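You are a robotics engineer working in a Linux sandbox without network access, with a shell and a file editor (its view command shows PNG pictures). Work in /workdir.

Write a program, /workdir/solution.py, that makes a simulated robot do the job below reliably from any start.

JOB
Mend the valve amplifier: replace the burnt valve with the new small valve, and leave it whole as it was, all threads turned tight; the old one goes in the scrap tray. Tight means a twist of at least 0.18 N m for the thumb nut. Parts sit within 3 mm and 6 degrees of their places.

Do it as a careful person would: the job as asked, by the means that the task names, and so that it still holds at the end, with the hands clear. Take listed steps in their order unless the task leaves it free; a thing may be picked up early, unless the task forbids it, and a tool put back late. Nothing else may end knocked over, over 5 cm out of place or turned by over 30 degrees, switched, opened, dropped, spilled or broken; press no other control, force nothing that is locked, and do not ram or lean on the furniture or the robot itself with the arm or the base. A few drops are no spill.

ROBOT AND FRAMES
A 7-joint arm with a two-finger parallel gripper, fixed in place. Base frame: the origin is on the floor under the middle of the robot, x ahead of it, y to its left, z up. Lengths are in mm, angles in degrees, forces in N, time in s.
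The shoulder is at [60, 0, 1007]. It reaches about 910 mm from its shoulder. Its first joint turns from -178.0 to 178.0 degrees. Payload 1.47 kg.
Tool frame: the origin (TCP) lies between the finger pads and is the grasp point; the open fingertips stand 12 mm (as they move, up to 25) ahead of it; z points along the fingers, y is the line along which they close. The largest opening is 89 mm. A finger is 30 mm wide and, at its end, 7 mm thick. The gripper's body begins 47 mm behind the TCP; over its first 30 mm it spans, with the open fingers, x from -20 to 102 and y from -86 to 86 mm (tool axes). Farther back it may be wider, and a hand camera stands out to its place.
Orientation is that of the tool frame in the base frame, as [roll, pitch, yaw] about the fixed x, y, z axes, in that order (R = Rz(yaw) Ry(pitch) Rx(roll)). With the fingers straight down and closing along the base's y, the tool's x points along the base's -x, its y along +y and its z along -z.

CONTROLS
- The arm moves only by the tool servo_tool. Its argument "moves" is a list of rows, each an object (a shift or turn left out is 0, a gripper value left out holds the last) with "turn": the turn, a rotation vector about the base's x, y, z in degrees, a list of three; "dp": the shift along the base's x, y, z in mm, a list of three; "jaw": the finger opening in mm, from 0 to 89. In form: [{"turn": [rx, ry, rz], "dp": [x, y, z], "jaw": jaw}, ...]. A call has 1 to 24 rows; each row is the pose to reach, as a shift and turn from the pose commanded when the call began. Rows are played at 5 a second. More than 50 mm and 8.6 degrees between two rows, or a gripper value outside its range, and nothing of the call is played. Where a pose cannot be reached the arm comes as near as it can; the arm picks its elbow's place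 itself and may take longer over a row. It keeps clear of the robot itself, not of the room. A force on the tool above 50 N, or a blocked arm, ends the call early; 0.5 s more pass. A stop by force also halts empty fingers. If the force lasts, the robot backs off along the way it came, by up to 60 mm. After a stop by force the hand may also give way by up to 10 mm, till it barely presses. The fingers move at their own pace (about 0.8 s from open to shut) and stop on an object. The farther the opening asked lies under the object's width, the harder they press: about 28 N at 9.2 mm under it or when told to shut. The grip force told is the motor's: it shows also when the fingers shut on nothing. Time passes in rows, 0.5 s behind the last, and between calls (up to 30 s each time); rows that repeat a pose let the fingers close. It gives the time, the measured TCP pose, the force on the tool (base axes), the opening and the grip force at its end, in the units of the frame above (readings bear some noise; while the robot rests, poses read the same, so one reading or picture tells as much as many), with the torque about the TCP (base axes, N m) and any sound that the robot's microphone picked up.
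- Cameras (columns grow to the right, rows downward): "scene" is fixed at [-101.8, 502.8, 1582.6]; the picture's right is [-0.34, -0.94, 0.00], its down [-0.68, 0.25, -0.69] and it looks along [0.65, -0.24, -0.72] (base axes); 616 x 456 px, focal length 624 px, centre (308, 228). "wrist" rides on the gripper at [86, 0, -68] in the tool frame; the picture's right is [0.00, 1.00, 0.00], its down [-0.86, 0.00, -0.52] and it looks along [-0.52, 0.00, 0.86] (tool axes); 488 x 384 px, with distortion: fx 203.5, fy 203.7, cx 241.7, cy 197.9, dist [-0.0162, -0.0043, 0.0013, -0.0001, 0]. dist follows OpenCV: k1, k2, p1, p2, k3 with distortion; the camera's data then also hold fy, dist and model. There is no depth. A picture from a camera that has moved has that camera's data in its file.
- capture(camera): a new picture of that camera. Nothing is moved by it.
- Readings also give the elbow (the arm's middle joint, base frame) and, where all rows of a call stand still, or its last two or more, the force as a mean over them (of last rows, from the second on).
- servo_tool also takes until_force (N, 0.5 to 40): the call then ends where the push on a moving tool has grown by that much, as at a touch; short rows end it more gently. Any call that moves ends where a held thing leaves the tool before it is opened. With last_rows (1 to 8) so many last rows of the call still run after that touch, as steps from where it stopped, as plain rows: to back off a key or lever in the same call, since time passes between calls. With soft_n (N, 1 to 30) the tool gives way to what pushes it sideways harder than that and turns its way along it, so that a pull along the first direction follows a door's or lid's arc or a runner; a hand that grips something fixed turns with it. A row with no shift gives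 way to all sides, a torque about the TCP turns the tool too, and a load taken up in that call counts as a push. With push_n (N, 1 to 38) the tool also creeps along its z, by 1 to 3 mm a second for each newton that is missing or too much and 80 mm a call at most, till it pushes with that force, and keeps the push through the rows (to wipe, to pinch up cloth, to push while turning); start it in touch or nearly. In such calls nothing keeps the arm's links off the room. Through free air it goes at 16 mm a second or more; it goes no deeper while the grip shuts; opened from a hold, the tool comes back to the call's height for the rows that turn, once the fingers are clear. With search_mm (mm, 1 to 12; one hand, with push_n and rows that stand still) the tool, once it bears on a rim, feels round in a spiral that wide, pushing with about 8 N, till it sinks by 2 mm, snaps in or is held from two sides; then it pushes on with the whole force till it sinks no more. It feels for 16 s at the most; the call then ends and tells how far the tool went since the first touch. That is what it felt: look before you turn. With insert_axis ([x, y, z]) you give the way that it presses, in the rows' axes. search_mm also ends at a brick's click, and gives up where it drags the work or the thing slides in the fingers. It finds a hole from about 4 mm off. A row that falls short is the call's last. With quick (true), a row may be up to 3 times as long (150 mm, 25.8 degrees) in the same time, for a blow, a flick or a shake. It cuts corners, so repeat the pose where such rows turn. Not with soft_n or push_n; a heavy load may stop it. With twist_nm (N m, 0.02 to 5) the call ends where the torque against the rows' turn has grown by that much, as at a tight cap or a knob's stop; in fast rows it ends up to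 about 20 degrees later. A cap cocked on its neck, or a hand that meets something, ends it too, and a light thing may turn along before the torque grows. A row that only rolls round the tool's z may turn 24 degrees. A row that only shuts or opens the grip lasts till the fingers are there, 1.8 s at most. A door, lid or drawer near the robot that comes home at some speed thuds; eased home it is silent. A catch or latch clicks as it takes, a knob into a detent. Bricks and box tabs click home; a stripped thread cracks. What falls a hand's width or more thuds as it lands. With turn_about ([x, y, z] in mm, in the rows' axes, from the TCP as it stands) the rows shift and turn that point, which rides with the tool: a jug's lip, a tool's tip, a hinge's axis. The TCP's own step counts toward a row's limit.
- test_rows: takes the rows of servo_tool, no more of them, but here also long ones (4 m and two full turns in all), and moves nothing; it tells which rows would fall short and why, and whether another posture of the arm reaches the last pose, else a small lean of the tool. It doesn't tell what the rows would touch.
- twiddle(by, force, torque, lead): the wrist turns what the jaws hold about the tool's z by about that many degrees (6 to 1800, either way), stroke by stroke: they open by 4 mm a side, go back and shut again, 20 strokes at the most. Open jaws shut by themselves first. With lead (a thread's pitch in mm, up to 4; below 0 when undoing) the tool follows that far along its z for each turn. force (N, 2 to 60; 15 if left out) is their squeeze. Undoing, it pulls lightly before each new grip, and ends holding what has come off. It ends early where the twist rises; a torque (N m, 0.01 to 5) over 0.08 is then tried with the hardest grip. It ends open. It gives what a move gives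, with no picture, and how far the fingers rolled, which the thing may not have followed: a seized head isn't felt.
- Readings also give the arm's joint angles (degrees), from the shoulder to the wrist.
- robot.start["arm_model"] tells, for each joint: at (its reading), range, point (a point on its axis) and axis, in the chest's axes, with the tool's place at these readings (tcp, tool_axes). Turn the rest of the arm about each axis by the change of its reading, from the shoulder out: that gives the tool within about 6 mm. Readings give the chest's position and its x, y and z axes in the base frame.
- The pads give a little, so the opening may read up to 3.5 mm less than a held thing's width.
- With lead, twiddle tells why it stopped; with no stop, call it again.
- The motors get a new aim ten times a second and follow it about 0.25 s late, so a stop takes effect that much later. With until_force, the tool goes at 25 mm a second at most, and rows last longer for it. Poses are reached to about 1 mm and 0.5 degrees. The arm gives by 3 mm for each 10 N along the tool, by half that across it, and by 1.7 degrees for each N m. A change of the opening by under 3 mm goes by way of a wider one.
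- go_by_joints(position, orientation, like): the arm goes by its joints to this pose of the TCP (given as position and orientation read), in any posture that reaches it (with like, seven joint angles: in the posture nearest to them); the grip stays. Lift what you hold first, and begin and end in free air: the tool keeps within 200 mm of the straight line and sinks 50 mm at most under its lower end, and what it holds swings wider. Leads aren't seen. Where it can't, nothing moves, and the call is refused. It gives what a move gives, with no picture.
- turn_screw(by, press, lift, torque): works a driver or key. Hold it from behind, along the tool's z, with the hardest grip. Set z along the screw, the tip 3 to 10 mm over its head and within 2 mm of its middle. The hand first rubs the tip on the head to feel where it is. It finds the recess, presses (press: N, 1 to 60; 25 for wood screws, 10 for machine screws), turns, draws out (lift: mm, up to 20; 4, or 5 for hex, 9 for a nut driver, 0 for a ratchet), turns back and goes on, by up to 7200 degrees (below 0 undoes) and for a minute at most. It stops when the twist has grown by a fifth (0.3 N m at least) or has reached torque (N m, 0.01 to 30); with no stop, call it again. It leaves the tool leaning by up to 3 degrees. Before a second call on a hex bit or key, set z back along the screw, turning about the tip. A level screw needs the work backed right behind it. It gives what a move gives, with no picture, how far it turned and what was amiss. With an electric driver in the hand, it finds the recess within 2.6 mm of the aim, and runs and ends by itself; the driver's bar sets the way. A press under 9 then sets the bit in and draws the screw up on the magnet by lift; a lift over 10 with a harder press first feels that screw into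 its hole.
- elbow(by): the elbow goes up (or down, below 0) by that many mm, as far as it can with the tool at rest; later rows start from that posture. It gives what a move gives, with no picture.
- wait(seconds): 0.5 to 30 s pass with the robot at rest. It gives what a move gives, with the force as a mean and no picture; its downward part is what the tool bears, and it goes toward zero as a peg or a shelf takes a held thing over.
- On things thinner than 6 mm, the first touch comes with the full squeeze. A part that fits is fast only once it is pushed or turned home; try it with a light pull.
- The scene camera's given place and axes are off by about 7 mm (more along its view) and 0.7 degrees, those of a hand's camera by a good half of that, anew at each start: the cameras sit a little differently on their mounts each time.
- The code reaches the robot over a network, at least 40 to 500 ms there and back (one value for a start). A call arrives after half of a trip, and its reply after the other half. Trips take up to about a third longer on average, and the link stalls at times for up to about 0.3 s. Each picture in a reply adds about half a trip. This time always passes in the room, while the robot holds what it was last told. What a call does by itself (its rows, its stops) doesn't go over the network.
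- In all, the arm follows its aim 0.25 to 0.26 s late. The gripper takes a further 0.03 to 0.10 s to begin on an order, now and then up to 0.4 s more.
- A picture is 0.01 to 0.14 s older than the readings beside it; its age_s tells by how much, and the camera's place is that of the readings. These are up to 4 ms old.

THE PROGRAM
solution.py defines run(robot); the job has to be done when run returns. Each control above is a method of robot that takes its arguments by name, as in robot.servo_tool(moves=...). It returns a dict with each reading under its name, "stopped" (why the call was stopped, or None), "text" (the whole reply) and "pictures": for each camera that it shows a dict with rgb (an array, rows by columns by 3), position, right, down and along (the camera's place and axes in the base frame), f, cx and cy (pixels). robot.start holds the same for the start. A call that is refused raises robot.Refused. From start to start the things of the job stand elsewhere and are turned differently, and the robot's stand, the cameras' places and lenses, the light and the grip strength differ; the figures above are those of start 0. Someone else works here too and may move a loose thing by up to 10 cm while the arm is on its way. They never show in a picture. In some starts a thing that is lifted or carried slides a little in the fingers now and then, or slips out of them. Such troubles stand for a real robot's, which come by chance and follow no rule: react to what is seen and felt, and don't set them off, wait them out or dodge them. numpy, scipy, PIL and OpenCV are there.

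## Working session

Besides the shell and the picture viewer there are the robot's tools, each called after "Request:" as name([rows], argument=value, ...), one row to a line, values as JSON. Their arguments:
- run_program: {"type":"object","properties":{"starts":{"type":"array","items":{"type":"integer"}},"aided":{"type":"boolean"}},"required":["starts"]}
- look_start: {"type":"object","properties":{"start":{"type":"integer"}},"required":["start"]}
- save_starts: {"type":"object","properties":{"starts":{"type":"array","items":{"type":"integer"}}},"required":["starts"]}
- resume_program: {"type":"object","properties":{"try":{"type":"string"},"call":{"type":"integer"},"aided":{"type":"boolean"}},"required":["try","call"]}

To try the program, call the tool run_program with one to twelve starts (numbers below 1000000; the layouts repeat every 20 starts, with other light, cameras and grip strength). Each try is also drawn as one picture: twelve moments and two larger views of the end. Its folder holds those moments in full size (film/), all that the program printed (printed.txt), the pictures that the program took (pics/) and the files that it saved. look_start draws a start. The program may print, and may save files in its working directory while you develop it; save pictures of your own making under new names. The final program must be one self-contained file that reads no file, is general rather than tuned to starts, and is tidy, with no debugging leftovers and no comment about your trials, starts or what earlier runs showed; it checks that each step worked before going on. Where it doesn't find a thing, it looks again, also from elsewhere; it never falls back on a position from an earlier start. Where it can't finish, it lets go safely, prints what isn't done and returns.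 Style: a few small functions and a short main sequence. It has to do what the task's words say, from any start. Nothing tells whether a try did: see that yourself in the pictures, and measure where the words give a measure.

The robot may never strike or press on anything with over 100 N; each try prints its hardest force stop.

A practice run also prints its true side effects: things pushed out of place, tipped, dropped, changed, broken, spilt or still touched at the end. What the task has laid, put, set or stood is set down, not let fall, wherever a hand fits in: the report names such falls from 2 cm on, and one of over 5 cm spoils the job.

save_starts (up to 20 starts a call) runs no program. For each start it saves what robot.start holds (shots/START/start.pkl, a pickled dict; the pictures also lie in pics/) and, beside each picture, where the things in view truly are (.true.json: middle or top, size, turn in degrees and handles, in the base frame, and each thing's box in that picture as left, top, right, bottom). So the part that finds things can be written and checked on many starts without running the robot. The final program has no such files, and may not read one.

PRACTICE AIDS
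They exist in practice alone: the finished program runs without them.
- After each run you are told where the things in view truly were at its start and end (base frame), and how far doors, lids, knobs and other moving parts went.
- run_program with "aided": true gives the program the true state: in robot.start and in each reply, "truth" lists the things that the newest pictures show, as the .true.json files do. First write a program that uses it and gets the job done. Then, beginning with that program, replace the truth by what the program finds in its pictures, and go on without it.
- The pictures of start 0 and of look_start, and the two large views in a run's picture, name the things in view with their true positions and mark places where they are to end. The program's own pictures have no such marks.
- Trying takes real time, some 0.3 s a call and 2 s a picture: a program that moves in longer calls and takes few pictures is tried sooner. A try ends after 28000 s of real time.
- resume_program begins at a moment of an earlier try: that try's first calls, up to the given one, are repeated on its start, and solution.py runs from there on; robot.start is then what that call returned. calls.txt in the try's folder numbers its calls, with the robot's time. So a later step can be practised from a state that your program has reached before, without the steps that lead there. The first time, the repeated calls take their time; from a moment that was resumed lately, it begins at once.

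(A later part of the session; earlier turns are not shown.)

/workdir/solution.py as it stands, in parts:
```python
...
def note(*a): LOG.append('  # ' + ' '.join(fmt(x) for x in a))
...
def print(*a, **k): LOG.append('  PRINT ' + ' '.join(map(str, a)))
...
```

```bash
cd /workdir && cat src/d_*.py src/e_*.py src/f_*.py
```

```text
# ---------------------------------------------------------------- the mat and what lies on it

CELL, MAT_DEPTH, CLUTTER_HEIGHT = 2.5, 322, 29
MAT_GRID = grid(np.arange(-700, 560, CELL), np.arange(-315, -4, CELL), TABLE)


def find_mat(views, amp):
    """A frame on the mat's back edge behind the amplifier: x to the right, y toward the leaflet."""
    solids, best = [(amp, [CHASSIS] + amp_boxes(True))], (-1.0, None)
    levels = [np.log(view.grey + 8) for view in views]
    for heading in bearing_of(amp.position) - 90 + np.arange(-42, 42.1):
        frame = level_pose(amp.position, heading)
        plane = frame.outward(grid(np.arange(-450, 301, 10), np.arange(40, 340, 2), TABLE))
        rise = np.zeros(len(plane) - 4)
        for view, level in zip(views, levels):
            shown, bright = view.shows(plane, solids, 4), view.sample(level, plane)
            rise += (np.clip(bright[4:] - bright[:-4], 0, 1) * shown[4:] * shown[:-4]).sum(1)
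        if rise.max() > best[0]:
            best = (rise.max(), frame @ Pose((0, 44 + 2 * rise.argmax(), 0)))
    return best[1]


def disc(size):
    return cv2.getStructuringElement(cv2.MORPH_ELLIPSE, (int(size / CELL) | 1,) * 2)


def large_things(view, plane, shown):
    """The cells where this view shows something large that is brighter or more coloured than the mat."""
    if not shown.any():
        return shown
    colour = np.log(view.sample(view.rgb, plane) + 12)
    level = colour.max(2)
    ground = cv2.morphologyEx(np.where(shown, level, 9), cv2.MORPH_OPEN, np.ones((61, 61)))
    tint = colour[..., 0] - colour[..., 2]
    odd = (level > np.maximum(ground, np.median(level[shown])) + 0.5) | (np.abs(tint - np.median(tint[shown])) > 0.3)
    odd = ndimage.binary_fill_holes(cv2.morphologyEx((odd & shown).astype(np.uint8), cv2.MORPH_CLOSE, disc(6)))
    labels, _ = ndimage.label(odd, np.ones((3, 3)))
    return odd & (np.bincount(labels.ravel())[labels] * CELL ** 2 > 1500)


def find_clutter(views, mat, solids):
    """The cells of the mat that most views of them show covered, short of its back edge."""
    plane = mat.outward(MAT_GRID + 8 * UP)
    shown = [view.shows(plane, solids) for view in views]
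    covered = [large_things(view, plane, cells) for view, cells in zip(views, shown)]
    return (np.sum(covered, 0) > 0.6 * np.sum(shown, 0)) & (MAT_GRID[..., 1] < -22)


def standing_out(views, plane, solids, brass):
    """How much each cell stands out in all views: as a small yellow thing, or by its edges."""
    total, weights = np.zeros(plane.shape[:2]), np.zeros(plane.shape[:2])
    for view in views:
        shown = view.shows(plane, solids, 6)
        if brass:
            cue = view.sample(view.golden, plane)
            cue = cue - cv2.morphologyEx(cue, cv2.MORPH_OPEN, disc(40))
        else:
            shown &= cv2.dilate(large_things(view, plane, shown).astype(np.uint8), disc(16)) == 0
            cue = np.minimum(view.sample(np.linalg.norm(view.slopes, axis=-1), plane), 0.1)
        share = ndimage.gaussian_filter(shown.astype(float), 3)
        weight = np.maximum(share - 0.3, 0) * (400 / np.linalg.norm(plane - view.eye, axis=-1)) ** 2
        total += weight * ndimage.gaussian_filter(cue * shown, 3) / np.maximum(share, 0.3)
        weights += weight
    return total / (weights + 0.3)


def peaks(score, plane, count):
    """The points with the highest scores, well apart from each other."""
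    for _ in range(count):
        point = plane[np.unravel_index(score.argmax(), score.shape)]
        score = score * (apart(plane, point) > 30)
        yield point


def find_tray(view, mat):
    """The red tray's pose, or None."""
    plane = mat.outward(grid(np.arange(-700, 700, CELL), np.arange(-380, 120, CELL), TABLE + 24))
    red, green, blue = np.moveaxis(view.sample(view.rgb, plane), -1, 0)
    mask = view.shows(plane) & (red > 1.5 * green + 15) & (green - blue < 0.22 * (red - blue))
    mask = ndimage.binary_fill_holes(cv2.morphologyEx(mask.astype(np.uint8), cv2.MORPH_CLOSE, disc(15)))
    labels, count = ndimage.label(cv2.morphologyEx(mask.astype(np.uint8), cv2.MORPH_OPEN, disc(20)))
    for label in range(1, count + 1):
        middle, size, heading = cv2.minAreaRect(plane[labels == label][:, :2].astype(np.float32))
        if 108 < max(size) < 145 and 88 < min(size) < 125:
            return level_pose(middle, heading + 90 * (size[1] > size[0]))
    return None


# ---------------------------------------------------------------- the kinds of parts

STANDING, LYING, ON_SIDE, HEAD_DOWN = np.eye(3), turn([0, 90, 0]), turn([90, 0, 0]), turn([180, 0, 0])


def turns_left(axes):
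    """How many quarter turns of the hand a part with these axes is from standing."""
    return (1, 2, 2 * (axes[2, 2] < 0))[np.abs(axes[2]).argmax()]


class Kind:
    """A kind of part. Its frame lies in its middle, with z up when it stands.

    grip is the height of the TCP over its foot. A round part has a profile of (height, radius),
    and the same for the rings that show from its foot and from its head.
    """

    def __init__(self, size, grip, profile=(), rings=((), ())):
        self.half, self.grip, self.profile, self.rings = np.array(size) / 2, grip, profile, rings
        self.box = np.outer(self.half, (-1, 1)).ravel()

    def resting(self, point, heading, attitude=STANDING):
        """The spot of a part that rests on a point."""
        return Pose(point, turn(heading * UP) @ attitude).raised(np.abs(attitude[2]) @ self.half)

    def solid(self, spot):
        corners = spot.outward(skin([self.box], 200))
        middle, (length, width), heading = cv2.minAreaRect(corners[:, :2].astype(np.float32))
        return level_pose(middle, heading), [(-length / 2, length / 2, -width / 2, width / 2, TABLE, corners[:, 2].max())]


VALVE = Kind((21, 21, 54), 46, [(7, 9), (9, 10.5), (43, 10.5), (47, 9), (50, 5.5), (51, 2)])
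CAN = Kind((28, 28, 65), 54, [(0, 14), (65, 14)], ([(0, 14), (0, 12.5)], [(65, 14), (65, 4.5)]))
NUT = Kind((25.4, 25.4, 16), 27, [(0, 7), (5, 13), (16, 13)], ([(5, 12.7), (0, 2.7)], [(16, 12.7), (16, 2.7)]))
CAGE = Kind((180, 50, 76), 62)


# ---------------------------------------------------------------- finding round parts

CIRCLE = np.array([at(unit(angle), 0) for angle in range(0, 360, 12)])


def trace(pixels, count):
    """Points spread along the hull of some pixels, and its outward normals."""
    hull = cv2.convexHull(pixels.astype(np.float32))[:, 0].astype(float)
    hull = np.vstack([hull, hull[:1]])
    run = np.concatenate([[0], np.cumsum(np.linalg.norm(np.diff(hull, axis=0), axis=1))])
    steps = np.linspace(0, run[-1], count, endpoint=False)
    pixels = np.stack([np.interp(steps, run, hull[:, k]) for k in (0, 1)], 1)
    normals = (np.roll(pixels, -1, 0) - np.roll(pixels, 1, 0))[:, ::-1] * [1, -1]
    normals /= np.linalg.norm(normals, axis=1, keepdims=True) + 1e-9
    return pixels, normals * np.sign(np.sum(normals * (pixels - pixels.mean(0))))


def outline(view, kind, spot):
    """Pixels and normals along a round part's silhouette and along the rings on the end that is in view."""
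    def circle(height, radius):
        return view.project(spot.outward(radius * CIRCLE + (height - kind.half[2]) * UP))

    eye = spot.inward(view.eye)
    loops = [trace(np.vstack([circle(*ring) for ring in kind.profile]), 40)]
    if abs(eye[2]) > 0.5 * np.linalg.norm(eye):
        loops += [trace(circle(*ring), int(8 + ring[1])) for ring in kind.rings[int(eye[2] > 0)]]
    return map(np.vstack, zip(*loops))


def outline_match(view, kind, spot, shifts):
    """How well the picture shows the part's outline, with calm around it, at each shift of spot."""
    pixels, normals = outline(view, kind, spot)
    pixels = pixels + (view.project(spot.position + shifts) - view.project(spot.position))[:, None]
    on, out = read_pixels(view.slopes, pixels), read_pixels(view.slopes, pixels + 3 * normals)
    across, along = np.abs((on * normals).sum(-1)), np.abs((on * normals[:, ::-1] * [1, -1]).sum(-1))
    edge, busy = np.maximum(across - 0.7 * along, 0), np.linalg.norm(out, axis=-1)
    return (edge / (edge + 0.04) - 0.6 * busy / (busy + 0.08)).mean(1)


def fit_round(views, kind, guesses, reach, expected):
    """The spot within reach of one of the guesses that matches best, and its match; an expected axis breaks ties."""
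    def best(spots, reach, step):
        shifts = grid(*[np.arange(-reach, reach + step / 2, step)] * 2, 0).reshape(-1, 3)
        match = np.array([np.mean([outline_match(view, kind, spot, shifts) for view in views], 0) for spot in spots])
        k = np.argmax(match.max(1) + [0.02 * spot.axes[:, 2] @ expected for spot in spots])
        return Pose(spots[k].position + shifts[match[k].argmax()], spots[k].axes), match[k].max()

    spot, match = best(guesses, reach, 1.5)
    for step in (0.75, 0.25):
        angles = step * np.arange(-12, 13, 4) if turns_left(spot.axes) == 1 else [0]
        spot, match = best([Pose(spot.position, turn(angle * UP) @ spot.axes) for angle in angles], 4 * step, step)
    return spot, match


def dome_first(views, spot):
    """The spot of a lying valve, headed toward the crosswise rim of its dome, away from its thin pins."""
    middle, axis = spot.position, spot.axes[:, 2]
    a, b = np.meshgrid(np.arange(-28, 28.1, 0.5), np.arange(-10, 10.1, 0.5))
    ends, lead = np.sign(a) * (np.abs(a) >= 13), 0.0
    for view in views:
        side = np.cross(view.eye - middle, axis)
        patch = middle + (a[..., None] + 2) * axis + b[..., None] * side / np.linalg.norm(side)
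        level = np.log(view.sample(view.grey, patch) + 10)
        rim = np.abs(np.gradient(level, axis=1)) * ends
        pins = np.minimum(ndimage.white_tophat(level, (7, 1)), 0.2) * ends
        lead += (rim[np.abs(b) <= 3].mean() - 2.5 * pins[np.abs(b) <= 7].mean()) / np.sum((view.eye - middle) ** 2)
    return spot if lead > 0 else spot @ Pose(4 * UP, HEAD_DOWN)


# ---------------------------------------------------------------- finding the cage by its label

LABEL, IN_HAND = 39 * UP, np.array([10, 5, 10, 1, 2, 3])
LABEL_EDGE, LABEL_INSIDE, LABEL_OUTSIDE = (rectangle(np.add(LABEL_SIZE, more), LABEL, 2) for more in (-0.3, -5, 7))


def facing(views, spot, solids=()):
    """The views that show the label of a cage at this spot."""
    rays = [spot.inward(view.eye) - LABEL for view in views]
    return [view for view, ray in zip(views, rays)
            if ray[2] > 0.2 * np.linalg.norm(ray) and view.shows(spot.outward([LABEL]), solids, 8, 20)[0]]


def label_contrast(views, spot, solids=()):
    """How much yellower the label of a cage at this spot is than what is round it, summed over the views."""
    inside, outside = spot.outward(LABEL_INSIDE[0]), spot.outward(LABEL_OUTSIDE[0])
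    return sum(np.mean(view.sample(view.golden, inside)) - np.mean(view.sample(view.golden, outside)) - 0.15
               for view in facing(views, spot, solids))


def fit_label(views, spot, freedom):
    """The cage's spot near a guess, with its triangle toward y, and the share of the label's edge confirmed."""
    spot, quality = fit_outline([Sight(view, view.warm, *LABEL_EDGE) for view in views], spot, freedom)
    apex, base = (spot.outward(grid(np.arange(-12, 13), side * np.arange(7, 12), LABEL[2])) for side in (1, -1))
    lead = sum(np.mean(view.sample(view.warm, apex) - view.sample(view.warm, base)) for view in views)
    return spot if lead > 0 else spot @ Pose(np.zeros(3), turn(180 * UP)), quality


def cage_guesses(views, near):
    """Resting spots near a point that would put the label on something yellow."""
    for attitude, level in ((STANDING, TABLE), (STANDING, DECK + 6), (ON_SIDE, TABLE), (LYING, TABLE)):
        height = CAGE.resting(level * UP, 0, attitude).outward(LABEL)[2]
        plane = grid(*[middle + np.arange(-180, 180, CELL) for middle in near[:2]], height)
        for view in views:
            yellow = ndimage.gaussian_filter(view.sample(view.golden, plane) * view.shows(plane), 4)
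            for point, heading in itertools.product(peaks(yellow, plane, 4), range(0, 360, 20)):
                yield Pose(point, turn(heading * UP) @ attitude) @ Pose(-LABEL)


def find_cage(views, near, solids):
    """The likeliest spot of the cage near a point, and the share of the label's edge confirmed."""
    fits = []
    for guess in sorted(cage_guesses(views, near), key=lambda spot: -label_contrast(views, spot, solids))[:6]:
        upward = np.abs(guess.axes[2]) > 0.5
        freedom = np.concatenate([np.where(upward, 1, 20), np.where(upward, 20, 1)])
        fits.append(fit_label(facing(views, guess, solids), guess, freedom))
    return max(fits, key=lambda fit: fit[1] * label_contrast(views, fit[0], solids))


# ---------------------------------------------------------------- room for the hand

BODY = np.vstack([skin(HAND[:1] + FITTINGS), skin(HAND[1:], 18)])
LEAFLET_LEAN = math.radians(28)
WRIST_RANGE, TURNING_LEAN = 130, 55


def within_reach(pose, spare=6):
    flange = pose.outward(-269 * UP) - at(SHOULDER, 1007)
    along = flange @ pose.axes[:, 2]
    return math.hypot(along, np.linalg.norm(flange - along * pose.axes[:, 2]) - 76) < 649 - spare


def wrist_of(pose):
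    """Where the wrist is with the elbow up, and whether its joints keep off their ends and off the straight line."""
    flange = wrist = pose.outward(-269 * UP)
    for _ in range(3):
        span = np.clip(np.linalg.norm(wrist - at(SHOULDER, 1007)), 60, 648)
        dip = math.acos((351 ** 2 + span ** 2 - 298 ** 2) / (702 * span)) - math.atan2(wrist[2] - 1007, apart(wrist))
        forearm = hand_pose(wrist, bearing_of(wrist), 74 - math.degrees(dip)).axes
        bend = pose.axes.T @ forearm[:, 2] * (1, 1, 0)
        wrist = flange - 76 * pose.axes @ bend / (np.linalg.norm(bend) + 1e-6)
    last, bend, first = Rotation.from_matrix(pose.axes.T @ forearm).as_euler('ZYZ', degrees=True)
    return wrist, abs(first) < 110 and bend > 15 and abs(last) < 155


class Room:
    """What the hand has to keep clear of: solids, low clutter on the mat and the leaning leaflet."""

    def __init__(self, mat, clutter, solids, leaflet_foot):
        self.mat, self.solids, self.leaflet_foot = mat, solids, leaflet_foot
        self.spacing = CELL * (ndimage.distance_transform_edt(~clutter) - ndimage.distance_transform_edt(clutter))

    def gap(self, points):
        """Each point's distance from the nearest obstacle."""
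        on_mat, height = self.mat.inward(points), points[..., 2] - TABLE
        gap = math.sin(LEAFLET_LEAN) * height - math.cos(LEAFLET_LEAN) * (on_mat[..., 1] - self.leaflet_foot)
        aside = read_pixels(self.spacing, (on_mat[..., :2] - MAT_GRID[0, 0, :2]) / CELL)
        above = height - CLUTTER_HEIGHT
        gap = np.minimum(gap, np.where(above > 0, np.hypot(np.maximum(aside, 0), above), aside))
        for pose, boxes in self.solids:
            own = pose.inward(points)
            for box in boxes:
                out = np.maximum(box[0::2] - own, own - box[1::2])
                gap = np.minimum(gap, np.linalg.norm(np.maximum(out, 0), axis=-1) + np.minimum(out.max(-1), 0))
        return gap

    def top(self, points, margin=0):
        """The height of the table or the highest solid within margin of each point."""
        top = TABLE
        for pose, boxes in self.solids:
            x, y, _ = np.moveaxis(pose.inward(points), -1, 0)
            for x0, x1, y0, y1, _, z in boxes:
                top = np.maximum(top, z * ((x0 - margin < x) & (x < x1 + margin) & (y0 - margin < y) & (y < y1 + margin)))
        return top

    def lacking(self, points, margin=20):
        """How far the points have to rise to pass over everything by a margin."""
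        leaflet = (self.mat.inward(points)[:, 1] - self.leaflet_foot) / math.tan(LEAFLET_LEAN)
        ground = np.maximum(self.top(points, margin), TABLE + np.clip(leaflet, CLUTTER_HEIGHT, 270))
        return np.max(ground + margin - points[:, 2])

    def clearance(self, pose, opening):
        """The open hand's least distance from anything at a pose."""
        if not within_reach(pose) or abs(pose.roll) > WRIST_RANGE + 1:
            return -math.inf
        hand = pose.outward(np.vstack([BODY, skin(finger_boxes(opening))]))
        return min(self.gap(hand).min(), self.gap(wrist_of(pose)[0][None])[0] - 70)

    def parking(self, kind, attitude, near):
        """Free spots on the mat for a part in this attitude, the best first."""
        points = self.mat.outward(grid(np.arange(-480, 301, 20), np.arange(-290, -30, 20), TABLE + 10)).reshape(-1, 3)
        points = points[(apart(points) > 350) & (apart(points) < 640)]
        length, width, _ = np.abs(attitude) @ kind.half
        options = []
        for roll in range(-120, 121, 20):
            headings = [bearing_of(point) + roll for point in points]
            along = np.array([at(unit(heading), 0) for heading in headings])
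            spine = points[:, None] + along[:, None] * np.linspace(-1, 1, 5)[:, None] * (length - width)
            inside = self.mat.inward(spine)[..., 1].min(1) + MAT_DEPTH
            score = np.minimum(np.minimum(self.gap(spine).min(1), inside) - 1.3 * width, 70)
            options += zip(score - 0.06 * apart(points, near) - 0.03 * abs(roll), points, headings)
        options.sort(key=lambda option: -option[0])
        return (kind.resting(at(point, TABLE), heading, attitude) for score, point, heading in options if score > -15)


# ---------------------------------------------------------------- ways to hold a part

class Grasp:
    """A way to hold a part: the hand's pose, and the attitude, seen along its heading, to set it down in."""

    def __init__(self, kind, spot, pose, attitude, slack=20):
        self.kind, self.spot, self.pose, self.attitude = kind, spot, pose, attitude
        self.hold = pose.inverse() @ spot
        self.width = 2 * kind.half[np.abs(self.hold.axes[1]).argmax()]
        self.opening = min(self.width + slack, 89)
        self.upright = turns_left(attitude) == 0 and self.hold.axes[2, 2] < -0.99 and abs(self.hold.position[0]) < 1

    def pose_for(self, spot):
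        """The hand's pose that brings the part to a spot."""
        return spot @ self.hold.inverse()


def finger_corner(lean):
    """The lowest corner of a leaning finger, from the TCP, with x along the heading."""
    return hand_pose(np.zeros(3), 0, lean).outward([-15 * np.sign(lean), 0, 25])


def standing_grips(kind):
    """(cost, TCP from the part's middle, lean) for a part that stands."""
    for lean, lift in itertools.product((0, 15, 30, 45), (0, 10)[:1 + (kind is not NUT)]):
        height = max(kind.grip + lift - lean / 3, 2 - finger_corner(lean)[2])
        for along in (0,) if lean else (0, -8, 8):
            yield lean + 30 * bool(lean or along) + lift, (along, 0, height - kind.half[2]), lean


def fallen_grips(kind, attitude):
    """The same for a fallen part, with the TCP outside its nearer face."""
    half = np.abs(attitude) @ kind.half
    offsets = (0, -8, 8) if attitude[2, 2] else (-7, 6)
    for lean, along, lift in itertools.product((TURNING_LEAN, 30, 0, -25), offsets, (0, 3)):
        x, _, z = (along, 0, lift - min(half[2] - 2, 12)) - finger_corner(lean)
        point = (min(x, -half[0] - 3), 0, z) if half[0] < half[2] else (x, 0, max(z, half[2] + 3))
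        yield abs(lean) / 5 + 3 * lift + 7 * (along != offsets[0]), point, lean


def grasps(kind, spot):
    """Ways to hold a part at a spot, with their costs. Leaning far, the hand can give it a quarter turn."""
    directions = np.vstack([np.eye(3), -np.eye(3)])
    up = directions[(directions @ spot.axes[2]).argmax()]
    for ahead in directions:
        attitude = np.array([ahead, np.cross(up, ahead), up])
        if not 0 < np.abs(attitude[1]) @ kind.half < 40 or (kind in (VALVE, CAN) and attitude[1, 2]):
            continue
        for cost, point, lean in fallen_grips(kind, attitude) if turns_left(attitude) else standing_grips(kind):
            tool = Pose(np.zeros(3), attitude.T) @ hand_pose(point, 0, lean)
            after = min([attitude, LYING @ attitude][:1 + (lean == TURNING_LEAN)], key=turns_left)
            body = tool.outward(BODY)
            lowest = min(kind.resting(np.zeros(3), 0, axes).outward(body)[:, 2].min() for axes in (attitude, after))
            if lowest > 10 and not (np.abs(body) < kind.half + 4).all(1).any():
                for slack in (20, 8):
                    yield cost + 60 * turns_left(after) - slack / 2, Grasp(kind, spot, spot @ tool, after, slack)


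def choose_grasp(room, kind, spot, missed=()):
    """The best way to hold a part, shunning the headings at which it was missed; None if there is no room."""
    yaws = range(0, 90, 15) if kind.profile and turns_left(spot.axes) != 1 else [0]
    best, choice = -math.inf, None
    for cost, grasp in (option for yaw in yaws for option in grasps(kind, spot @ Pose(np.zeros(3), turn(yaw * UP)))):
        cost += abs(grasp.pose.roll) / 30 + 20 * sum(abs(wrap(grasp.pose.heading - miss)) < 30 for miss in missed)
        if 20 - cost > best:
            gap = room.clearance(grasp.pose, grasp.opening)
            strain = 0 if wrist_of(grasp.pose)[1] else 200 * (1 + grasp.pose.axes[2, 2])
            score = min(gap, 20) - 15 * max(6 - gap, 0) - cost - strain
            if gap > -6 and score > best:
                best, choice = score, grasp
    return choice


def can_park(room, grasp, spot):
    """Whether the hand has room to set a part on a spot, with its wrist at ease there and, once so, on the way."""
    pose = grasp.pose_for(spot)
    if not (within_reach(pose, 25) and room.clearance(pose, grasp.opening) > 10 and wrist_of(pose)[1]):
        return False
    at_ease = [wrist_of(on_way.raised(50))[1] for on_way in path(grasp.pose, pose)[::10] if on_way.leans]
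    return at_ease == sorted(at_ease)


def leads_on(room, kind, spot):
    """Whether a part set about on this spot can be taken upright or turned on toward standing, with room to spare."""
    ways = (choose_grasp(room, kind, Pose(spot.position, turn(yaw * UP) @ spot.axes)) for yaw in (-10, 10))
    return all(way and (way.upright or turns_left(way.attitude) < turns_left(spot.axes))
               and room.clearance(way.pose, way.opening) > 9 for way in ways)


def choose_parking(room, grasp, near):
    """A free spot for a held part, if possible one that leads on; with none, the spot that it came from."""
    spots = (spot for spot in room.parking(grasp.kind, grasp.attitude, near) if can_park(room, grasp, spot))
    first = next(spots, grasp.spot)
    tried = itertools.chain([first], itertools.islice(spots, 0, 900, 3))
    return next((spot for spot in tried if leads_on(room, grasp.kind, spot)), first)
```

```bash
cd /workdir && cat src/g_*.py src/h_*.py
```

```text
# ---------------------------------------------------------------- moving the arm

TRAVEL, OPEN = 975.0, 89.0
STILL = np.zeros(3)


def reaching(pose):
    """The pose, tilted outward and then drawn in as far as the arm needs to reach it."""
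    outward = at(unit(bearing_of(pose.position)), 0)
    for step in range(400):
        tilt, inward = min(step / 2, 30), max(step - 60, 0) * 2
        reached = Pose(pose.position - inward * outward, turn(tilt * np.cross(outward, UP)) @ pose.axes)
        if within_reach(reached):
            break
    return reached


def lookout(bearing):
    return hand_pose(at(polar(bearing, 480), 1140), bearing, 20)


def upright(pose):
    """The station at which a leaning hand is upright; none for another."""
    return [hand_pose(pose.position, pose.heading)] if pose.leans else []


def path(start, end):
    """Poses from one to another, round the robot and within the range of its wrist."""
    tilts = [turn_between(np.eye(3), hand_pose(STILL, pose.heading).axes.T @ pose.axes) for pose in (start, end)]
    nearest, poses = min(340, apart(start.position), apart(end.position)), []
    for share in np.linspace(0, 1, 121):
        position = start.position + share * (end.position - start.position)
        position[:2] = polar(bearing_of(position), max(apart(position), nearest))
        heading = bearing_of(position) + start.roll + share * (end.roll - start.roll)
        poses.append(hand_pose(position, heading) @ Pose(STILL, turn(tilts[0] + share * (tilts[1] - tilts[0]))))
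    return poses


def paced(poses, step):
    """Of the poses along a path, one for each row, eased at both ends."""
    poses = [reaching(pose) for pose in poses]
    costs = [max(np.linalg.norm(b.position - a.position) / step, np.linalg.norm(turn_between(a.axes, b.axes)) / 6.5)
             for a, b in zip(poses, poses[1:])]
    run = np.concatenate([[0], np.cumsum(costs)])
    speeds = [0.5] + [1] * max(math.ceil(run[-1] - 1), 0) + [0.5]
    marks = run[-1] * np.cumsum(speeds) / sum(speeds)
    return [poses[k] for k in np.abs(run - marks[:-1, None]).argmin(1)] + poses[-1:]


class Arm:
    """The arm, its gripper and its camera. Guarded moves tell whether their guard ended them."""

    def __init__(self, robot):
        self.robot, self.reply = robot, robot.start
        self.jaw, self.mount = OPEN, np.zeros(6)
        self.load = self.grasp = None
        self.awkward = True

    @property
    def pose(self):
        return Pose(self.reply['position'], Rotation.from_euler('xyz', self.reply['orientation'], degrees=True).as_matrix())

    @property
    def push(self):
        """The upward force on the tool."""
        return self.reply.get('mean force', self.reply['wrist_force'])[2]

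    @property
    def width(self):
        return self.reply['gripper_width']

    def play(self, rows, **guard):
        """Run rows of (shift, turn) and make sure that the load is still held."""
        moves = [{'dp': shift.tolist(), 'turn': roll.tolist(), 'jaw': float(self.jaw)} for shift, roll in rows]
        self.reply = self.robot.servo_tool(moves=moves, **guard)
        if self.load and self.width < self.grasp.width - 6:
            part, self.load = self.load, None
            part.fitted, part.lost_at = False, self.pose.position
            raise Trouble(f'the {part.name} slipped out of the fingers')
        if 'out of reach' in self.reply['text']:
            self.awkward = True
            raise Shortfall('the arm fell short')
        if self.reply['stopped'] and not guard:
            raise Trouble(f'the arm was stopped: {self.reply["stopped"]}')
        return bool(self.reply['stopped'])

    def follow(self, poses, **guard):
        for first in range(0, len(poses), 24):
            here = self.pose
            rows = [(pose.position - here.position, turn_between(here.axes, pose.axes)) for pose in poses[first:first + 24]]
            if self.play(rows, **guard):
                return True
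        return False

    def glide(self, *stations, step=35, **guard):
        legs = zip((self.pose, *stations), stations)
        return self.follow([pose for leg in legs for pose in paced(path(*leg), step)], **guard)

    def travel(self, pose, opening=OPEN):
        """Bring the empty hand up, across and down, first putting the arm right if its elbow has strayed."""
        if self.pose.z < TRAVEL - 5:
            self.glide(self.pose.at_height(TRAVEL))
        self.jaw = opening
        if self.awkward or abs(self.reply['joint angles'][2]) > 30 or abs(self.reply['joint angles'][4]) > 130:
            self.straighten()
        above = pose.at_height(max(pose.z, TRAVEL))
        self.glide(*upright(self.pose), *upright(above), *[above] * int(pose.z < TRAVEL - 5), pose)

    def straighten(self):
        """Rise high over the bench and bring the arm into its plain posture, with the elbow up."""
        bearing = bearing_of(self.pose.position)
        high = lookout(bearing)
        with contextlib.suppress(Shortfall):
            self.glide(*upright(self.pose), hand_pose(at(self.pose.position, high.z), self.pose.heading))
        angles = Rotation.from_matrix(high.axes).as_euler('xyz', degrees=True)
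        self.reply = self.robot.go_by_joints(position=high.position.tolist(), orientation=angles.tolist(),
                                             like=[bearing, 10, 0, 80, 0, 80, 0])
        self.awkward = False

    def settle(self, pose):
        """In free air, correct the pose until it reads as it should."""
        pose = reaching(pose)
        for _ in range(2):
            miss, twist = pose.position - self.pose.position, turn_between(self.pose.axes, pose.axes)
            if np.linalg.norm(miss[:2]) < 0.7 and abs(miss[2]) < 1.2 and np.linalg.norm(twist) < 0.6:
                break
            self.play([(miss * (1 - 0.4 / max(np.linalg.norm(miss), 0.4)), twist)])

    def lift(self, by, step, rest=0, **guard):
        """Move straight up or down from the last aim, then rest for some rows."""
        heights = np.linspace(0, by, math.ceil(abs(by) / step) + 1)[1:].tolist() + [by] * rest
        return self.play([(height * UP, STILL) for height in heights], **guard)

    def rest(self, rows=3, **guard):
        return self.play([(STILL, STILL)] * rows, **guard)

    def roll(self, angle, lead=0.0, **guard):
        """Turn about the vertical, rising by lead for each turn."""
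        angles = np.linspace(0, angle, math.ceil(abs(angle) / 23.9) + 1)[1:]
        return self.play([(lead * a / 360 * UP, a * UP) for a in angles], **guard)

    def set_jaw(self, opening):
        self.jaw = opening
        self.rest(2)

    def grip(self, part, grasp):
        self.set_jaw(grasp.width - 11)
        if not -4.5 < self.width - grasp.width < 2.5:
            self.set_jaw(grasp.opening)
            raise Trouble(f'the {part.name} is not between the fingers')
        self.load, self.grasp = part, grasp

    def release(self):
        self.load = None
        self.set_jaw(self.grasp.opening)

    def look(self):
        return View(self.robot.capture(camera='wrist')['pictures']['wrist'], self.pose, self.width, self.mount)

    def look_from(self, pose):
        self.travel(pose)
        return self.look()


# ---------------------------------------------------------------- looking over the bench

class Part:
    """A part, where its foot sits on the amplifier, the force that seats it and what is known of where it is."""

    def __init__(self, name, kind, seat, force, fitted=True):
        self.name, self.kind, self.seat, self.force, self.fitted = name, kind, seat, force, fitted
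        self.spot = self.lost_at = None
        self.missed = []


class Bench:
    """The arm, and what it has seen of the amplifier, the mat, the tray and the parts."""

    def __init__(self, robot):
        self.arm = Arm(robot)
        self.amp = self.mat = self.tray = None
        self.clutter, self.bumps = np.zeros(MAT_GRID.shape[:2], bool), []
        self.nuts = [Part('thumb nut', NUT, at(stud, CAGE_TOP), 7) for stud in STUDS]
        self.cage = Part('cage', CAGE, at(CAGE_MIDDLE, DECK), 7)
        self.can = Part('shield can', CAN, at(SOCKET, DECK), 9)
        self.old = Part('burnt valve', VALVE, at(SOCKET, DECK + 5), 13)
        self.new = Part('new valve', VALVE, at(SOCKET, DECK + 5), 13, fitted=False)
        self.parts = [*self.nuts, self.cage, self.can, self.old, self.new]

    def home(self, part):
        return self.amp @ part.kind.resting(part.seat, 0)

    def known(self, but=None):
        """The kinds and spots of the parts that are not held or lost."""
        spots = [(part.kind, self.home(part) if part.fitted else part.spot) for part in self.parts if part is not but]
        return [(kind, spot) for kind, spot in spots if spot]

    def solids(self, but=None):
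        return [(self.amp, [CHASSIS] + FIXTURES)] + [kind.solid(spot) for kind, spot in self.known(but)] + self.bumps

    def room(self, but=None):
        """The obstacles but for one part; the leaflet's foot can only lie behind that part."""
        behind = self.mat.inward(but.spot.position)[1] + 25 if but and but.spot else -math.inf
        return Room(self.mat, self.clutter, self.solids(but), max(behind, -8))


def find_amp(bench, bearing):
    """Scan round from a bearing until the amplifier is seen well and about ahead; give that picture."""
    caged = bench.cage.fitted
    for aim in bearing + np.array([0, 30, -30, 60, -60, 100, -100, 140, -140]):
        for _ in range(2 * (abs(aim) < 160)):
            view = bench.arm.look_from(lookout(aim))
            amp, score = search_amp(view, polar(aim, 520), 300, caged, None if caged else bench.amp.heading)
            note('find_amp', aim, score)
            if score < 0.3:
                break
            if score > 0.55 and abs(bearing_of(amp.position) - aim) < 20:
                bench.amp = amp
                return view
            aim = bearing_of(amp.position)
    raise Trouble('the amplifier is not to be seen')


def survey(bench):
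    """Find the amplifier, calibrate the hand's camera on it and find the mat and the tray."""
    arm, scene = bench.arm, bench.arm.robot.start['pictures']['scene']
    eye, along = np.array(scene['position']), np.array(scene['along'])
    views = [find_amp(bench, bearing_of(eye + along * (DECK - eye[2]) / along[2]))]
    middle = bench.home(bench.cage).position
    for height, roll, ahead in ((1060, 0, 0), (TRAVEL, -80, 50), (TRAVEL, 0, -30), (TRAVEL, 80, 50)):
        heading = bearing_of(middle) + roll
        views.append(arm.look_from(hand_pose(at(middle[:2] + ahead * unit(heading), height), heading)))
    bench.amp, arm.mount = calibrate(views, bench.amp)
    bench.mat = find_mat(views, bench.amp)
    bench.tray = find_tray(views[0], bench.mat)


def check_amp(bench):
    """Measure the amplifier's pose anew, with the camera over its front edge."""
    for _ in range(3):
        view = bench.arm.look_from(bench.amp @ hand_pose((0, -118, TRAVEL), 90, 20))
        amp, quality = fit_amp(view, bench.amp, bench.cage.fitted)
        note('amp', amp.position - bench.amp.position, amp.heading - bench.amp.heading, quality)
        if quality > 0.75:
            bench.amp = amp
            return
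        find_amp(bench, bearing_of(bench.amp.position))
    raise Trouble('the amplifier is not seen well enough')


def check_tray(bench):
    """Measure the tray's pose from above, and look for it afar if it is not there."""
    for aside in (0, -25, 25, -50, 50):
        if bench.tray:
            bench.tray = find_tray(bench.arm.look_from(over(bench.tray.position, TRAVEL)), bench.mat)
            if bench.tray:
                return
        bench.tray = find_tray(bench.arm.look_from(lookout(bearing_of(bench.amp.position) + aside)), bench.mat)
    raise Trouble('the scrap tray is not to be seen')


def over(point, height, roll=0, lean=0):
    """A pose to look from, over a point or as near to it as the arm comes with ease."""
    bearing = bearing_of(point)
    return hand_pose(at(polar(bearing, np.clip(apart(point), 280, 740)), height), bearing + roll, lean)


def sweep(bench):
    """Pictures all along the mat; they renew the map of its clutter."""
    views = [bench.arm.look_from(over(bench.mat.outward((x, -90, 0)), 1000, 0, 12)) for x in (200, 20, -160, -340)]
    bench.clutter = find_clutter(views, bench.mat, bench.solids())
    return views


def views_around(bench, point):
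    """Slanting pictures of a point from four sides."""
    room, views = bench.room(), []
    for roll in (-125, -45, 45, 125):
        heading = bearing_of(point) + roll
        points = [point[:2] + distance * unit(heading) for distance in (115, 60, 0)]
        poses = [over(p, 1000, wrap(heading - bearing_of(p))) for p in points]
        free = [pose for pose in poses if room.gap(reaching(pose).outward(BODY)).min() > 40]
        views.append(bench.arm.look_from((free or poses[-1:])[0]))
    return views


def close_views(bench, point):
    """Pictures of a point from close above, from two sides."""
    room = bench.room()
    for rolls in ((0, -70), (0, 70), (50, 110), (-50, -110), (-100, 100)):
        poses = [over(point, max(925, point[2] + 100), roll) for roll in rolls]
        if all(room.gap(reaching(pose).outward(BODY)).min() > 15 for pose in poses):
            break
    return [bench.arm.look_from(pose) for pose in poses]


def side_views(bench, spot):
    """Pictures across a round part from both sides, from as low as there is room."""
    room, views = bench.room(), []
    along = heading_of(spot.axes[:, 2]) if turns_left(spot.axes) == 1 else bearing_of(spot.position)
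    for side in (90, -90):
        poses = [hand_pose(spot.position + height * UP, along + side) for height in (90, 115, 140, 165)]
        views += [bench.arm.look_from(pose) for pose in [p for p in poses if room.clearance(p, OPEN) > 12][:1]]
    return views


def inspect_round(bench, kind, near, expected):
    """Look closely for a round part near a point; give its spot, or None."""
    room, attitudes = bench.room(), [(0, STANDING), *((heading, LYING) for heading in range(0, 360, 15))]
    attitudes += [(0, HEAD_DOWN)] * (kind is not VALVE)
    for _ in range(2):
        point = at(near, room.top(at(near, 0)))
        views = close_views(bench, point)
        spot, match = fit_round(views, kind, [kind.resting(point, *attitude) for attitude in attitudes], 24, expected)
        note('inspect', point, spot.position, spot.axes[:, 2], match)
        near = spot.position
        if match < 0.28 or room.top(near) > spot.z:
            return None
        if apart(point, near) < 15:
            break
    views += side_views(bench, spot)
    point = at(near, point[2])
    spot, match = fit_round(views, kind, [kind.resting(point, *attitude) for attitude in attitudes], 6, expected)
    note('closer', spot.position, spot.axes[:, 2], match, len(views))
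    warmth = np.mean([view.sample(view.warm / (view.grey + 15), spot.position + 6 * CIRCLE) for view in views])
    if match < 0.3 or (kind is NUT and warmth < 0.15):
        return None
    if kind is VALVE and turns_left(spot.axes):
        spot, _ = fit_round(views, kind, [dome_first(views, spot)], 8, expected)
    return spot


def inspect_cage(bench, near):
    """Look for the cage from all round a point, then from before its label; give its spot, or None."""
    views = []
    for _ in range(3):
        views += views_around(bench, near)
        spot, quality = find_cage(views, near, bench.solids())
        note('cage', near, spot.position, spot.heading, spot.axes[2], quality)
        if quality < 0.5:
            return None
        if apart(near, spot.outward(2 * LABEL)) < 50:
            return spot if quality > 0.7 else None
        near = spot.outward(2 * LABEL)
    return None


def promising(bench, kind, views, near, count):
    """The points, on the mat or on what stands there, where the views most suggest a round part."""
    plane = bench.mat.outward(MAT_GRID)
    plane[..., 2] = bench.room().top(plane) + 10
    score = standing_out(views, plane, bench.solids(), kind is NUT) * (apart(plane) < 830)
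    for _, spot in bench.known():
        score *= apart(plane, spot.position) > 28
    return peaks(score if near is None else score / (1 + (apart(plane, near) / 200) ** 2), plane, count)


def places_to_look(bench, kind, near):
    """Where a part was last, then round about there, then all over the mat."""
    if near is not None:
        yield near
    if kind is CAGE:
        yield from sorted(bench.mat.outward([(x, -160, 0) for x in (-360, -180, 0, 180)]), key=lambda p: apart(p, near))
        return
    if near is not None:
        yield from promising(bench, kind, views_around(bench, near), near, 3)
    yield from promising(bench, kind, sweep(bench), near, 6)


def locate(bench, part):
    """Make sure of where a loose part is."""
    expected = part.spot.axes[:, 2] if part.spot else STILL
    if part.spot:
        part.spot, part.lost_at = None, part.spot.position
    for point in places_to_look(bench, part.kind, part.lost_at):
        part.spot = inspect_cage(bench, point) if part.kind is CAGE else inspect_round(bench, part.kind, point, expected)
        if part.spot:
            part.lost_at = None
            return
    raise Trouble(f'the {part.name} is not to be found')


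def hold_by_label(arm, hold):
    """How the upright cage sits between the fingers, or None if its label is not about where it should be."""
    views = [arm.look()]
    guesses = [arm.pose @ Pose(drop * UP) @ hold for drop in range(-9, 22, 3)]
    spot, quality = fit_label(views, max(guesses, key=lambda spot: label_contrast(views, spot)), IN_HAND)
    seen = arm.pose.inverse() @ spot
    note('hold', seen.position, turn_between(hold.axes, seen.axes), quality)
    pitch = turn_between(hold.axes, seen.axes) * (0, 1, 0)
    return Pose(seen.position * (1, 0, 1), turn(pitch) @ hold.axes) if quality > 0.6 else None
```

```bash
cd /workdir && cat src/i_*.py src/z_dev.py; cat x_drop.py
```

```text
# ---------------------------------------------------------------- taking and setting down

STROKE, PITCH, TIGHT = 238.0, 1.0, 0.2


def home_heading(bench, part, turning):
    """The hand's heading at a part's home: along the amplifier, or for a nut at the start of a stroke."""
    bearing = bearing_of(bench.home(part).position)
    if part.kind is NUT:
        return bearing - turning * STROKE / 2
    return min(bench.amp.heading, bench.amp.heading + 180, key=lambda heading: abs(wrap(heading - bearing)))


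def home_grasp(bench, part):
    heading, home = home_heading(bench, part, 1), bench.home(part)
    spot = home if part.kind is CAGE else Pose(home.position, turn(heading * UP))
    pose = hand_pose(spot.raised(part.kind.grip - part.kind.half[2]).position, heading)
    return Grasp(part.kind, spot, pose, turn(-heading * UP) @ spot.axes)


def close_on(arm, part, grasp):
    """Bring the open fingers down round a part and shut them on it."""
    part.missed.append(grasp.pose.heading)
    arm.travel(grasp.pose.at_height(TRAVEL), grasp.opening)
    if not arm.glide(grasp.pose.raised(40), grasp.pose, step=10, until_force=6):
        arm.settle(grasp.pose)
    if arm.pose.z > grasp.pose.z + 4:
        raise Trouble(f'the fingers met something over the {part.name}')
    if part.kind is CAGE and grasp.upright and not hold_by_label(arm, grasp.hold):
        raise Trouble('the cage is not where it was seen')
    arm.grip(part, grasp)
    part.spot, part.lost_at, part.missed = None, None, []


def plan_grasp(bench, part):
    """Look afresh at where a part is, and choose how to hold it."""
    if part.fitted:
        check_amp(bench)
        return home_grasp(bench, part)
    locate(bench, part)
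    grasp = choose_grasp(bench.room(part), part.kind, part.spot, part.missed)
    if not grasp:
        raise Trouble(f'there is no room for the fingers round the {part.name}')
    return grasp


def take(arm, part, grasp):
    """Get a part into the fingers, free to be lifted."""
    note('grasp', part.name, grasp.pose.position, grasp.pose.roll, grasp.pose.axes[2, 2], grasp.opening, grasp.upright)
    close_on(arm, part, grasp)
    if part.fitted and part.kind is NUT:
        unscrew(arm, part)
    part.fitted = False


def upright_grasp(bench, part):
    """A way to hold a part so that it hangs upright; until there is one, it is taken, turned and set down again."""
    for _ in range(7):
        grasp = plan_grasp(bench, part)
        if grasp.upright:
            return grasp
        take(bench.arm, part, grasp)
        park(bench)
    raise Trouble(f'the {part.name} does not stay upright')


def held_spot(arm):
    """Where the held part is; the cage's label shows how far it has slid."""
    if arm.load.kind is CAGE and arm.grasp.upright:
        arm.grasp.hold = hold_by_label(arm, arm.grasp.hold) or arm.grasp.hold
    return arm.pose @ arm.grasp.hold


def carry(bench, target):
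    """Draw the held part up and bring it over a pose, no higher than the things on the way call for."""
    arm, part, room = bench.arm, bench.arm.load, bench.room()
    if arm.lift(18, 2, until_force=1.7 * part.force):
        part.fitted = True
        raise Trouble(f'the {part.name} does not come up')
    if arm.awkward:
        arm.straighten()
    points = np.vstack([BODY, skin(finger_boxes(arm.width)), arm.grasp.hold.outward(skin([part.kind.box]))])
    poses = path(arm.pose, target)
    needed = np.array([pose.z + room.lacking(pose.outward(points)) for pose in poses])
    needed[0] = max(needed[0], arm.pose.z)
    way = np.cumsum([0] + [apart(a.position, b.position) + abs(a.roll - b.roll) for a, b in zip(poses, poses[1:])])
    heights = (needed - np.abs(way - way[:, None])).max(1)
    if arm.glide(arm.pose.at_height(heights[0]), step=10, until_force=10):
        raise Trouble(f'the {part.name} catches on something')
    arm.follow(paced([pose.at_height(height) for pose, height in zip(poses, heights)], 20))


def lower(bench, spot, force):
    """Bring the held part down on a spot until it bears; tell how far from the spot it came to rest."""
    arm = bench.arm
    carry(bench, arm.grasp.pose_for(spot))
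    held_spot(arm)
    above = arm.grasp.pose_for(spot).raised(24)
    if not arm.glide(above.at_height(arm.pose.z), above, step=10, until_force=4):
        arm.settle(above)
        if not arm.lift(-35, 1.5, until_force=force):
            raise Trouble(f'nothing took the weight of the {arm.load.name}')
    miss = held_spot(arm).position - spot.position
    note('down', arm.load.name, miss)
    return miss


def let_go(arm):
    """Ease off the push, open the fingers and rise clear."""
    arm.rest()
    arm.lift(np.clip(0.4 * (arm.push - 1), 0.1, 8), 4)
    arm.release()
    arm.glide(arm.pose.raised(40), step=12)


def set_down(bench, spot):
    part = bench.arm.load
    if lower(bench, spot, 2.5)[2] > 14:
        bench.bumps.append(part.kind.solid(spot))
        raise Trouble(f'something is in the way of the {part.name}')
    part.spot = spot
    let_go(bench.arm)


def park(bench):
    """Set the held part down on the mat."""
    spot = choose_parking(bench.room(), bench.arm.grasp, bench.arm.pose.position)
    note('park', spot.position, bench.mat.inward(spot.position)[:2], spot.axes[2])
    set_down(bench, spot)


def press_home(bench, part, height=0):
    """Put a part on its seat, or that high over it, feeling for the way in if it stops short."""
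    arm = bench.arm
    check_amp(bench)
    take(arm, part, upright_grasp(bench, part))
    spot = bench.home(part).raised(height)
    if part.kind is not CAGE:
        spot.axes = turn(home_heading(bench, part, -1) * UP) @ arm.grasp.attitude
    miss = lower(bench, spot, part.force)
    if miss[2] > 2.5:
        arm.rest(push_n=part.force, search_mm=4)
        miss = held_spot(arm).position - spot.position
        note('searched', miss)
    if abs(miss[2]) > 3 or np.linalg.norm(miss[:2]) > 5:
        raise Trouble(f'the {part.name} does not go home')


# ---------------------------------------------------------------- turning the thumb nuts

def holds_fast(arm):
    """Whether a light pull meets resistance; if so, it is let off again."""
    before = arm.pose.z
    arm.lift(4, 4, rest=2)
    note('pull', arm.push, arm.pose.z - before)
    fast = arm.push < -3.3 or arm.pose.z - before < 1.5
    if fast:
        arm.lift(-4, 4)
    return fast


def regrip(arm, pose):
    """Let go of the nut, turn back to a pose's heading and grip it again."""
    nut = arm.load
    arm.release()
    arm.roll(pose.roll - arm.pose.roll)
    arm.settle(pose.at_height(max(arm.pose.z, pose.z)))
    arm.grip(nut, arm.grasp)


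def unscrew(arm, nut):
    for _ in range(14):
        arm.roll(STROKE, PITCH)
        if not holds_fast(arm):
            return
        regrip(arm, arm.grasp.pose)
    raise Trouble(f'the {nut.name} does not come off')


def run_down(arm, start):
    """Turn the nut down its stud until it meets the cage."""
    turned = 0.0
    for _ in range(14):
        regrip(arm, start)
        stopped = arm.roll(-STROKE, PITCH, twist_nm=0.12)
        turned += start.roll - arm.pose.roll
        note('stroke', stopped, turned, arm.pose.position)
        if stopped and turned > 1450:
            return
    raise Trouble('the thumb nut does not run down')


def tighten(arm, start):
    """With the hardest grip, turn on in small steps until the twist has stayed above what counts as tight."""
    for _ in range(3):
        regrip(arm, start)
        arm.set_jaw(0)
        twists = np.zeros(0)
        while len(twists) < 14:
            arm.roll(-5)
            twists = np.append(twists, arm.reply['ft_torque'][2])
            note('twist', twists)
            if np.sum(twists > TIGHT) >= 4 or twists[-1] > 1.7 * TIGHT:
                return
    raise Trouble('the thumb nut does not get tight')


# ---------------------------------------------------------------- the steps of the job

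def make_ready(bench, valve):
    """Look over the bench and have the new valve standing within easy reach."""
    if not bench.mat:
        survey(bench)
    upright_grasp(bench, valve)


def take_off(bench, part):
    take(bench.arm, part, plan_grasp(bench, part))
    park(bench)


def in_tray(bench, part):
    check_tray(bench)
    return part.spot and np.all(np.abs(bench.tray.inward(part.spot.position)[:2]) < (50, 40))


def scrap(bench, valve):
    """Pull the burnt valve and set it in the tray."""
    if not valve.fitted:
        locate(bench, valve)
    if in_tray(bench, valve):
        return
    take(bench.arm, valve, upright_grasp(bench, valve))
    room, grasp, floor = bench.room(), bench.arm.grasp, at(bench.tray.position, TABLE + 4)
    spots = [VALVE.resting(floor, bearing_of(floor) + roll, grasp.attitude) for roll in (0, -45, 45, -90, 90)]
    set_down(bench, max(spots, key=lambda spot: min(room.gap(grasp.pose_for(spot).outward(BODY)).min(), 15)))
    if not in_tray(bench, valve):
        raise Trouble('the burnt valve is not in the tray')


def fit(bench, part):
    press_home(bench, part)
    part.fitted = True
    let_go(bench.arm)


def screw_on(bench, nut):
    arm = bench.arm
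    press_home(bench, nut, 6)
    start = hand_pose(bench.amp.outward(nut.seat + (NUT.grip + 1) * UP), home_heading(bench, nut, -1))
    arm.roll(-STROKE, PITCH, twist_nm=0.12)
    nut.fitted = holds_fast(arm)
    if not nut.fitted:
        raise Trouble('the thumb nut has not taken the thread')
    run_down(arm, start)
    tighten(arm, start)
    let_go(arm)


def free_hand(bench):
    """Leave a fitted part where it is, set a loose one down, and rise."""
    arm = bench.arm
    if arm.load and arm.load.fitted:
        arm.release()
    if arm.load:
        park(bench)
    arm.glide(arm.pose.at_height(max(arm.pose.z, TRAVEL)), step=15)


def withdraw(bench):
    free_hand(bench)
    bench.arm.travel(lookout(bearing_of(bench.arm.pose.position)))


def recover(bench):
    """Free the hand. A part lost over its home is felt for there first, and looked for if that fails."""
    free_hand(bench)
    for part in bench.parts:
        if part.lost_at is not None:
            part.fitted = not part.fitted and apart(part.lost_at, bench.home(part).position) < 20


def attempt(bench, step, *parts):
    """Do a step, beginning it anew after trouble; tell whether it was done."""
    for tries in range(10):
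        try:
            if tries:
                recover(bench)
            step(bench, *parts)
            return True
        except (Trouble, bench.arm.robot.Refused) as trouble:
            note('TROUBLE', trouble)
            print(f'Trouble: {trouble}.')
    return False


def run(robot):
    bench = Bench(robot)
    steps = [(make_ready, bench.new),
             *[(take_off, part) for part in (*bench.nuts, bench.cage, bench.can)],
             (scrap, bench.old),
             *[(fit, part) for part in (bench.new, bench.can, bench.cage)],
             *[(screw_on, nut) for nut in bench.nuts]]
    while steps and attempt(bench, *steps[0]):
        steps.pop(0)
    attempt(bench, withdraw)
    left = ', '.join(f'{step.__name__.replace("_", " ")} the {part.name}' for step, part in steps)
    print(f'Not done: {left}.' if steps else 'Done.')


# ---- development only
import pickle, traceback, time, builtins
LOG, PICS = [], []
def fmt(x):
    if isinstance(x, (tuple, list, np.ndarray)): return '[' + ' '.join(fmt(y) for y in x) + ']'
    if isinstance(x, (float, np.floating)): return ('%.2f' % x) if abs(x) < 10 else ('%.1f' % x)
    return str(x)
def note(*a): LOG.append('  # ' + ' '.join(fmt(x) for x in a))
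class Proxy:
    def __init__(s, robot): s.r, s.start, s.Refused, s.n, s.last = robot, robot.start, robot.Refused, 0, robot.start
    def __getattr__(s, name):
        def call(**kw):
            r = getattr(s.r, name)(**kw); s.n += 1
            where = '>'.join(f.name for f in traceback.extract_stack()[:-1] if f.name not in ('run', '_run', 'attempt', 'play', 'follow', '<module>', '<genexpr>', '<lambda>') and 'solution' in f.filename)
            if name == 'capture':
                p = dict(r['pictures'][kw['camera']]); p['rgb'] = cv2.imencode('.png', np.asarray(p['rgb'], np.uint8))[1]
                PICS.append(dict(n=s.n, where=where, pic=p, truth=r.get('truth'), position=s.last['position'], orientation=s.last['orientation'], width=s.last['gripper_width'], mount=BENCH[0].arm.mount, amp=pl(BENCH[0].amp), mat=pl(BENCH[0].mat), load=BENCH[0].arm.load and BENCH[0].arm.load.name, caged=BENCH[0].cage.fitted))
                LOG.append(f'{s.n} {where} PIC {len(PICS) - 1} ' + ' '.join('%s%s' % (t['name'].split()[-1], fmt([int(v) for v in t.get('centre', t.get('top'))] + [int(t.get('yaw', 0)), t.get('tilt', 0)])) for t in r.get('truth') or []))
            elif 'position' in r:
                s.last = r
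                extra = [l for l in r['text'].split('\n') if not l.startswith(('t:', 'position', 'orientation', 'wrist_force', 'mean force', 'ft_torque', 'gripper_width', 'finger_force', 'joint angles', 'chest', 'elbow', 'joints allow', 'stops so far', 'truth'))]
                LOG.append(f"{s.n} {where} t{r['t']:.0f} {fmt(r['position'])} F{fmt(r.get('mean force', r['wrist_force']))} T{r['ft_torque'][2]} w{r['gripper_width']} J{fmt([int(j) for j in r['joint angles']])} " + ' | '.join(extra)[:260])
            return r
        return call
BENCH = []
def pl(p): return p and (*p.position[:2], p.heading)
_Bench = Bench
def print(*a, **k): LOG.append('  PRINT ' + ' '.join(map(str, a)))
def Bench(robot):
    BENCH.append(_Bench(robot)); return BENCH[0]
_run = run
def run(robot):
    try:
        _run(Proxy(robot))
    except Exception:
        LOG.append(traceback.format_exc()); builtins.print(traceback.format_exc()[-400:])
    builtins.print(sum('# TROUBLE' in l for l in LOG), 'troubles;', *[l[8:200] for l in LOG if l.startswith('  PRINT') and 'Trouble' not in l])
    open('log.txt', 'w').write('\n'.join(LOG) + '\n'); pickle.dump(PICS, open('pics.pkl', 'wb'))

def drop(bench, part, rng, high, tilts):
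    arm = bench.arm
    take(arm, part, upright_grasp(bench, part))
    spot = choose_parking(bench.room(), arm.grasp, bench.mat.outward((-250, -100, 0)))
    pose = arm.grasp.pose_for(spot).raised(high)
    carry(bench, pose)
    tilt = rng.uniform(*tilts) * rng.choice([-1, 1])
    axis = np.array([0, 1, 0]) if part.kind is not CAGE else np.array([1, 0, 0])
    arm.glide(pose.raised(20) @ Pose(STILL, turn(tilt * axis)), pose @ Pose(STILL, turn(tilt * axis)), step=15)
    arm.load = None
    arm.set_jaw(89)
    part.fitted, part.lost_at = False, arm.pose.position
    note('DROPPED', part.name, tilt)
    arm.glide(arm.pose.at_height(TRAVEL))

def run(robot):
    bench = Bench(robot)
    rng = np.random.default_rng(int(robot.start['position'][0] * 10))
    for step in [(make_ready, bench.new), *[(take_off, part) for part in (*bench.nuts, bench.cage, bench.can)]]:
        if not attempt(bench, *step):
            return
    n = (50, (20, 40))
    for part, how in [(bench.nuts[0], n), (bench.nuts[1], n), (bench.nuts[0], n), (bench.new, (8, (18, 25))), (bench.can, (12, (24, 30))), (bench.cage, (18, (30, 35)))]:
        ok = attempt(bench, lambda b, p: drop(b, p, rng, *how), part) and attempt(bench, upright_grasp, part)
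        print(part.name[-4:], ok)
        if not ok:
            return
```

```bash
cd /workdir && cat > final.sh <<'EOF'
cd /workdir; cat src/[a-y]_*.py | grep -v '^ *note(' > solution.py
python3 -m pyflakes solution.py 2>&1 | head; python3 -c "import solution"; wc -l solution.py
EOF
bash final.sh; grep -n "note\|truth\|open(\|pickle" solution.py; awk 'length>125' solution.py | wc -l
python3 - <<'EOF'
import ast,re
src=open('/workdir/solution.py').read()
t=ast.parse(src)
names=[]
for n in ast.walk(t):
    if isinstance(n,(ast.FunctionDef,ast.ClassDef)): names.append(n.name)
for n in t.body:
    if isinstance(n,ast.Assign):
        for x in ast.walk(n.targets[0]):
            if isinstance(x,ast.Name): names.append(x.id)
for n in names:
    if len(re.findall(r'\b'+n+r'\b',src))<2: print('unused',n)
# unused locals
for f in ast.walk(t):
    if isinstance(f,ast.FunctionDef):
        st={x.id for x in ast.walk(f) if isinstance(x,ast.Name) and isinstance(x.ctx,ast.Store)}
        ld={x.id for x in ast.walk(f) if isinstance(x,ast.Name) and isinstance(x.ctx,ast.Load)}
        u=st-ld-{'_'}
        a={x.arg for x in f.args.args}-ld-{'self'}
        if u or a: print(f.name,u,a)
EOF
cp solution.py final_v1.py
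```

```text
python3.13: No module named pyflakes
1516 solution.py
0
unused __matmul__
```

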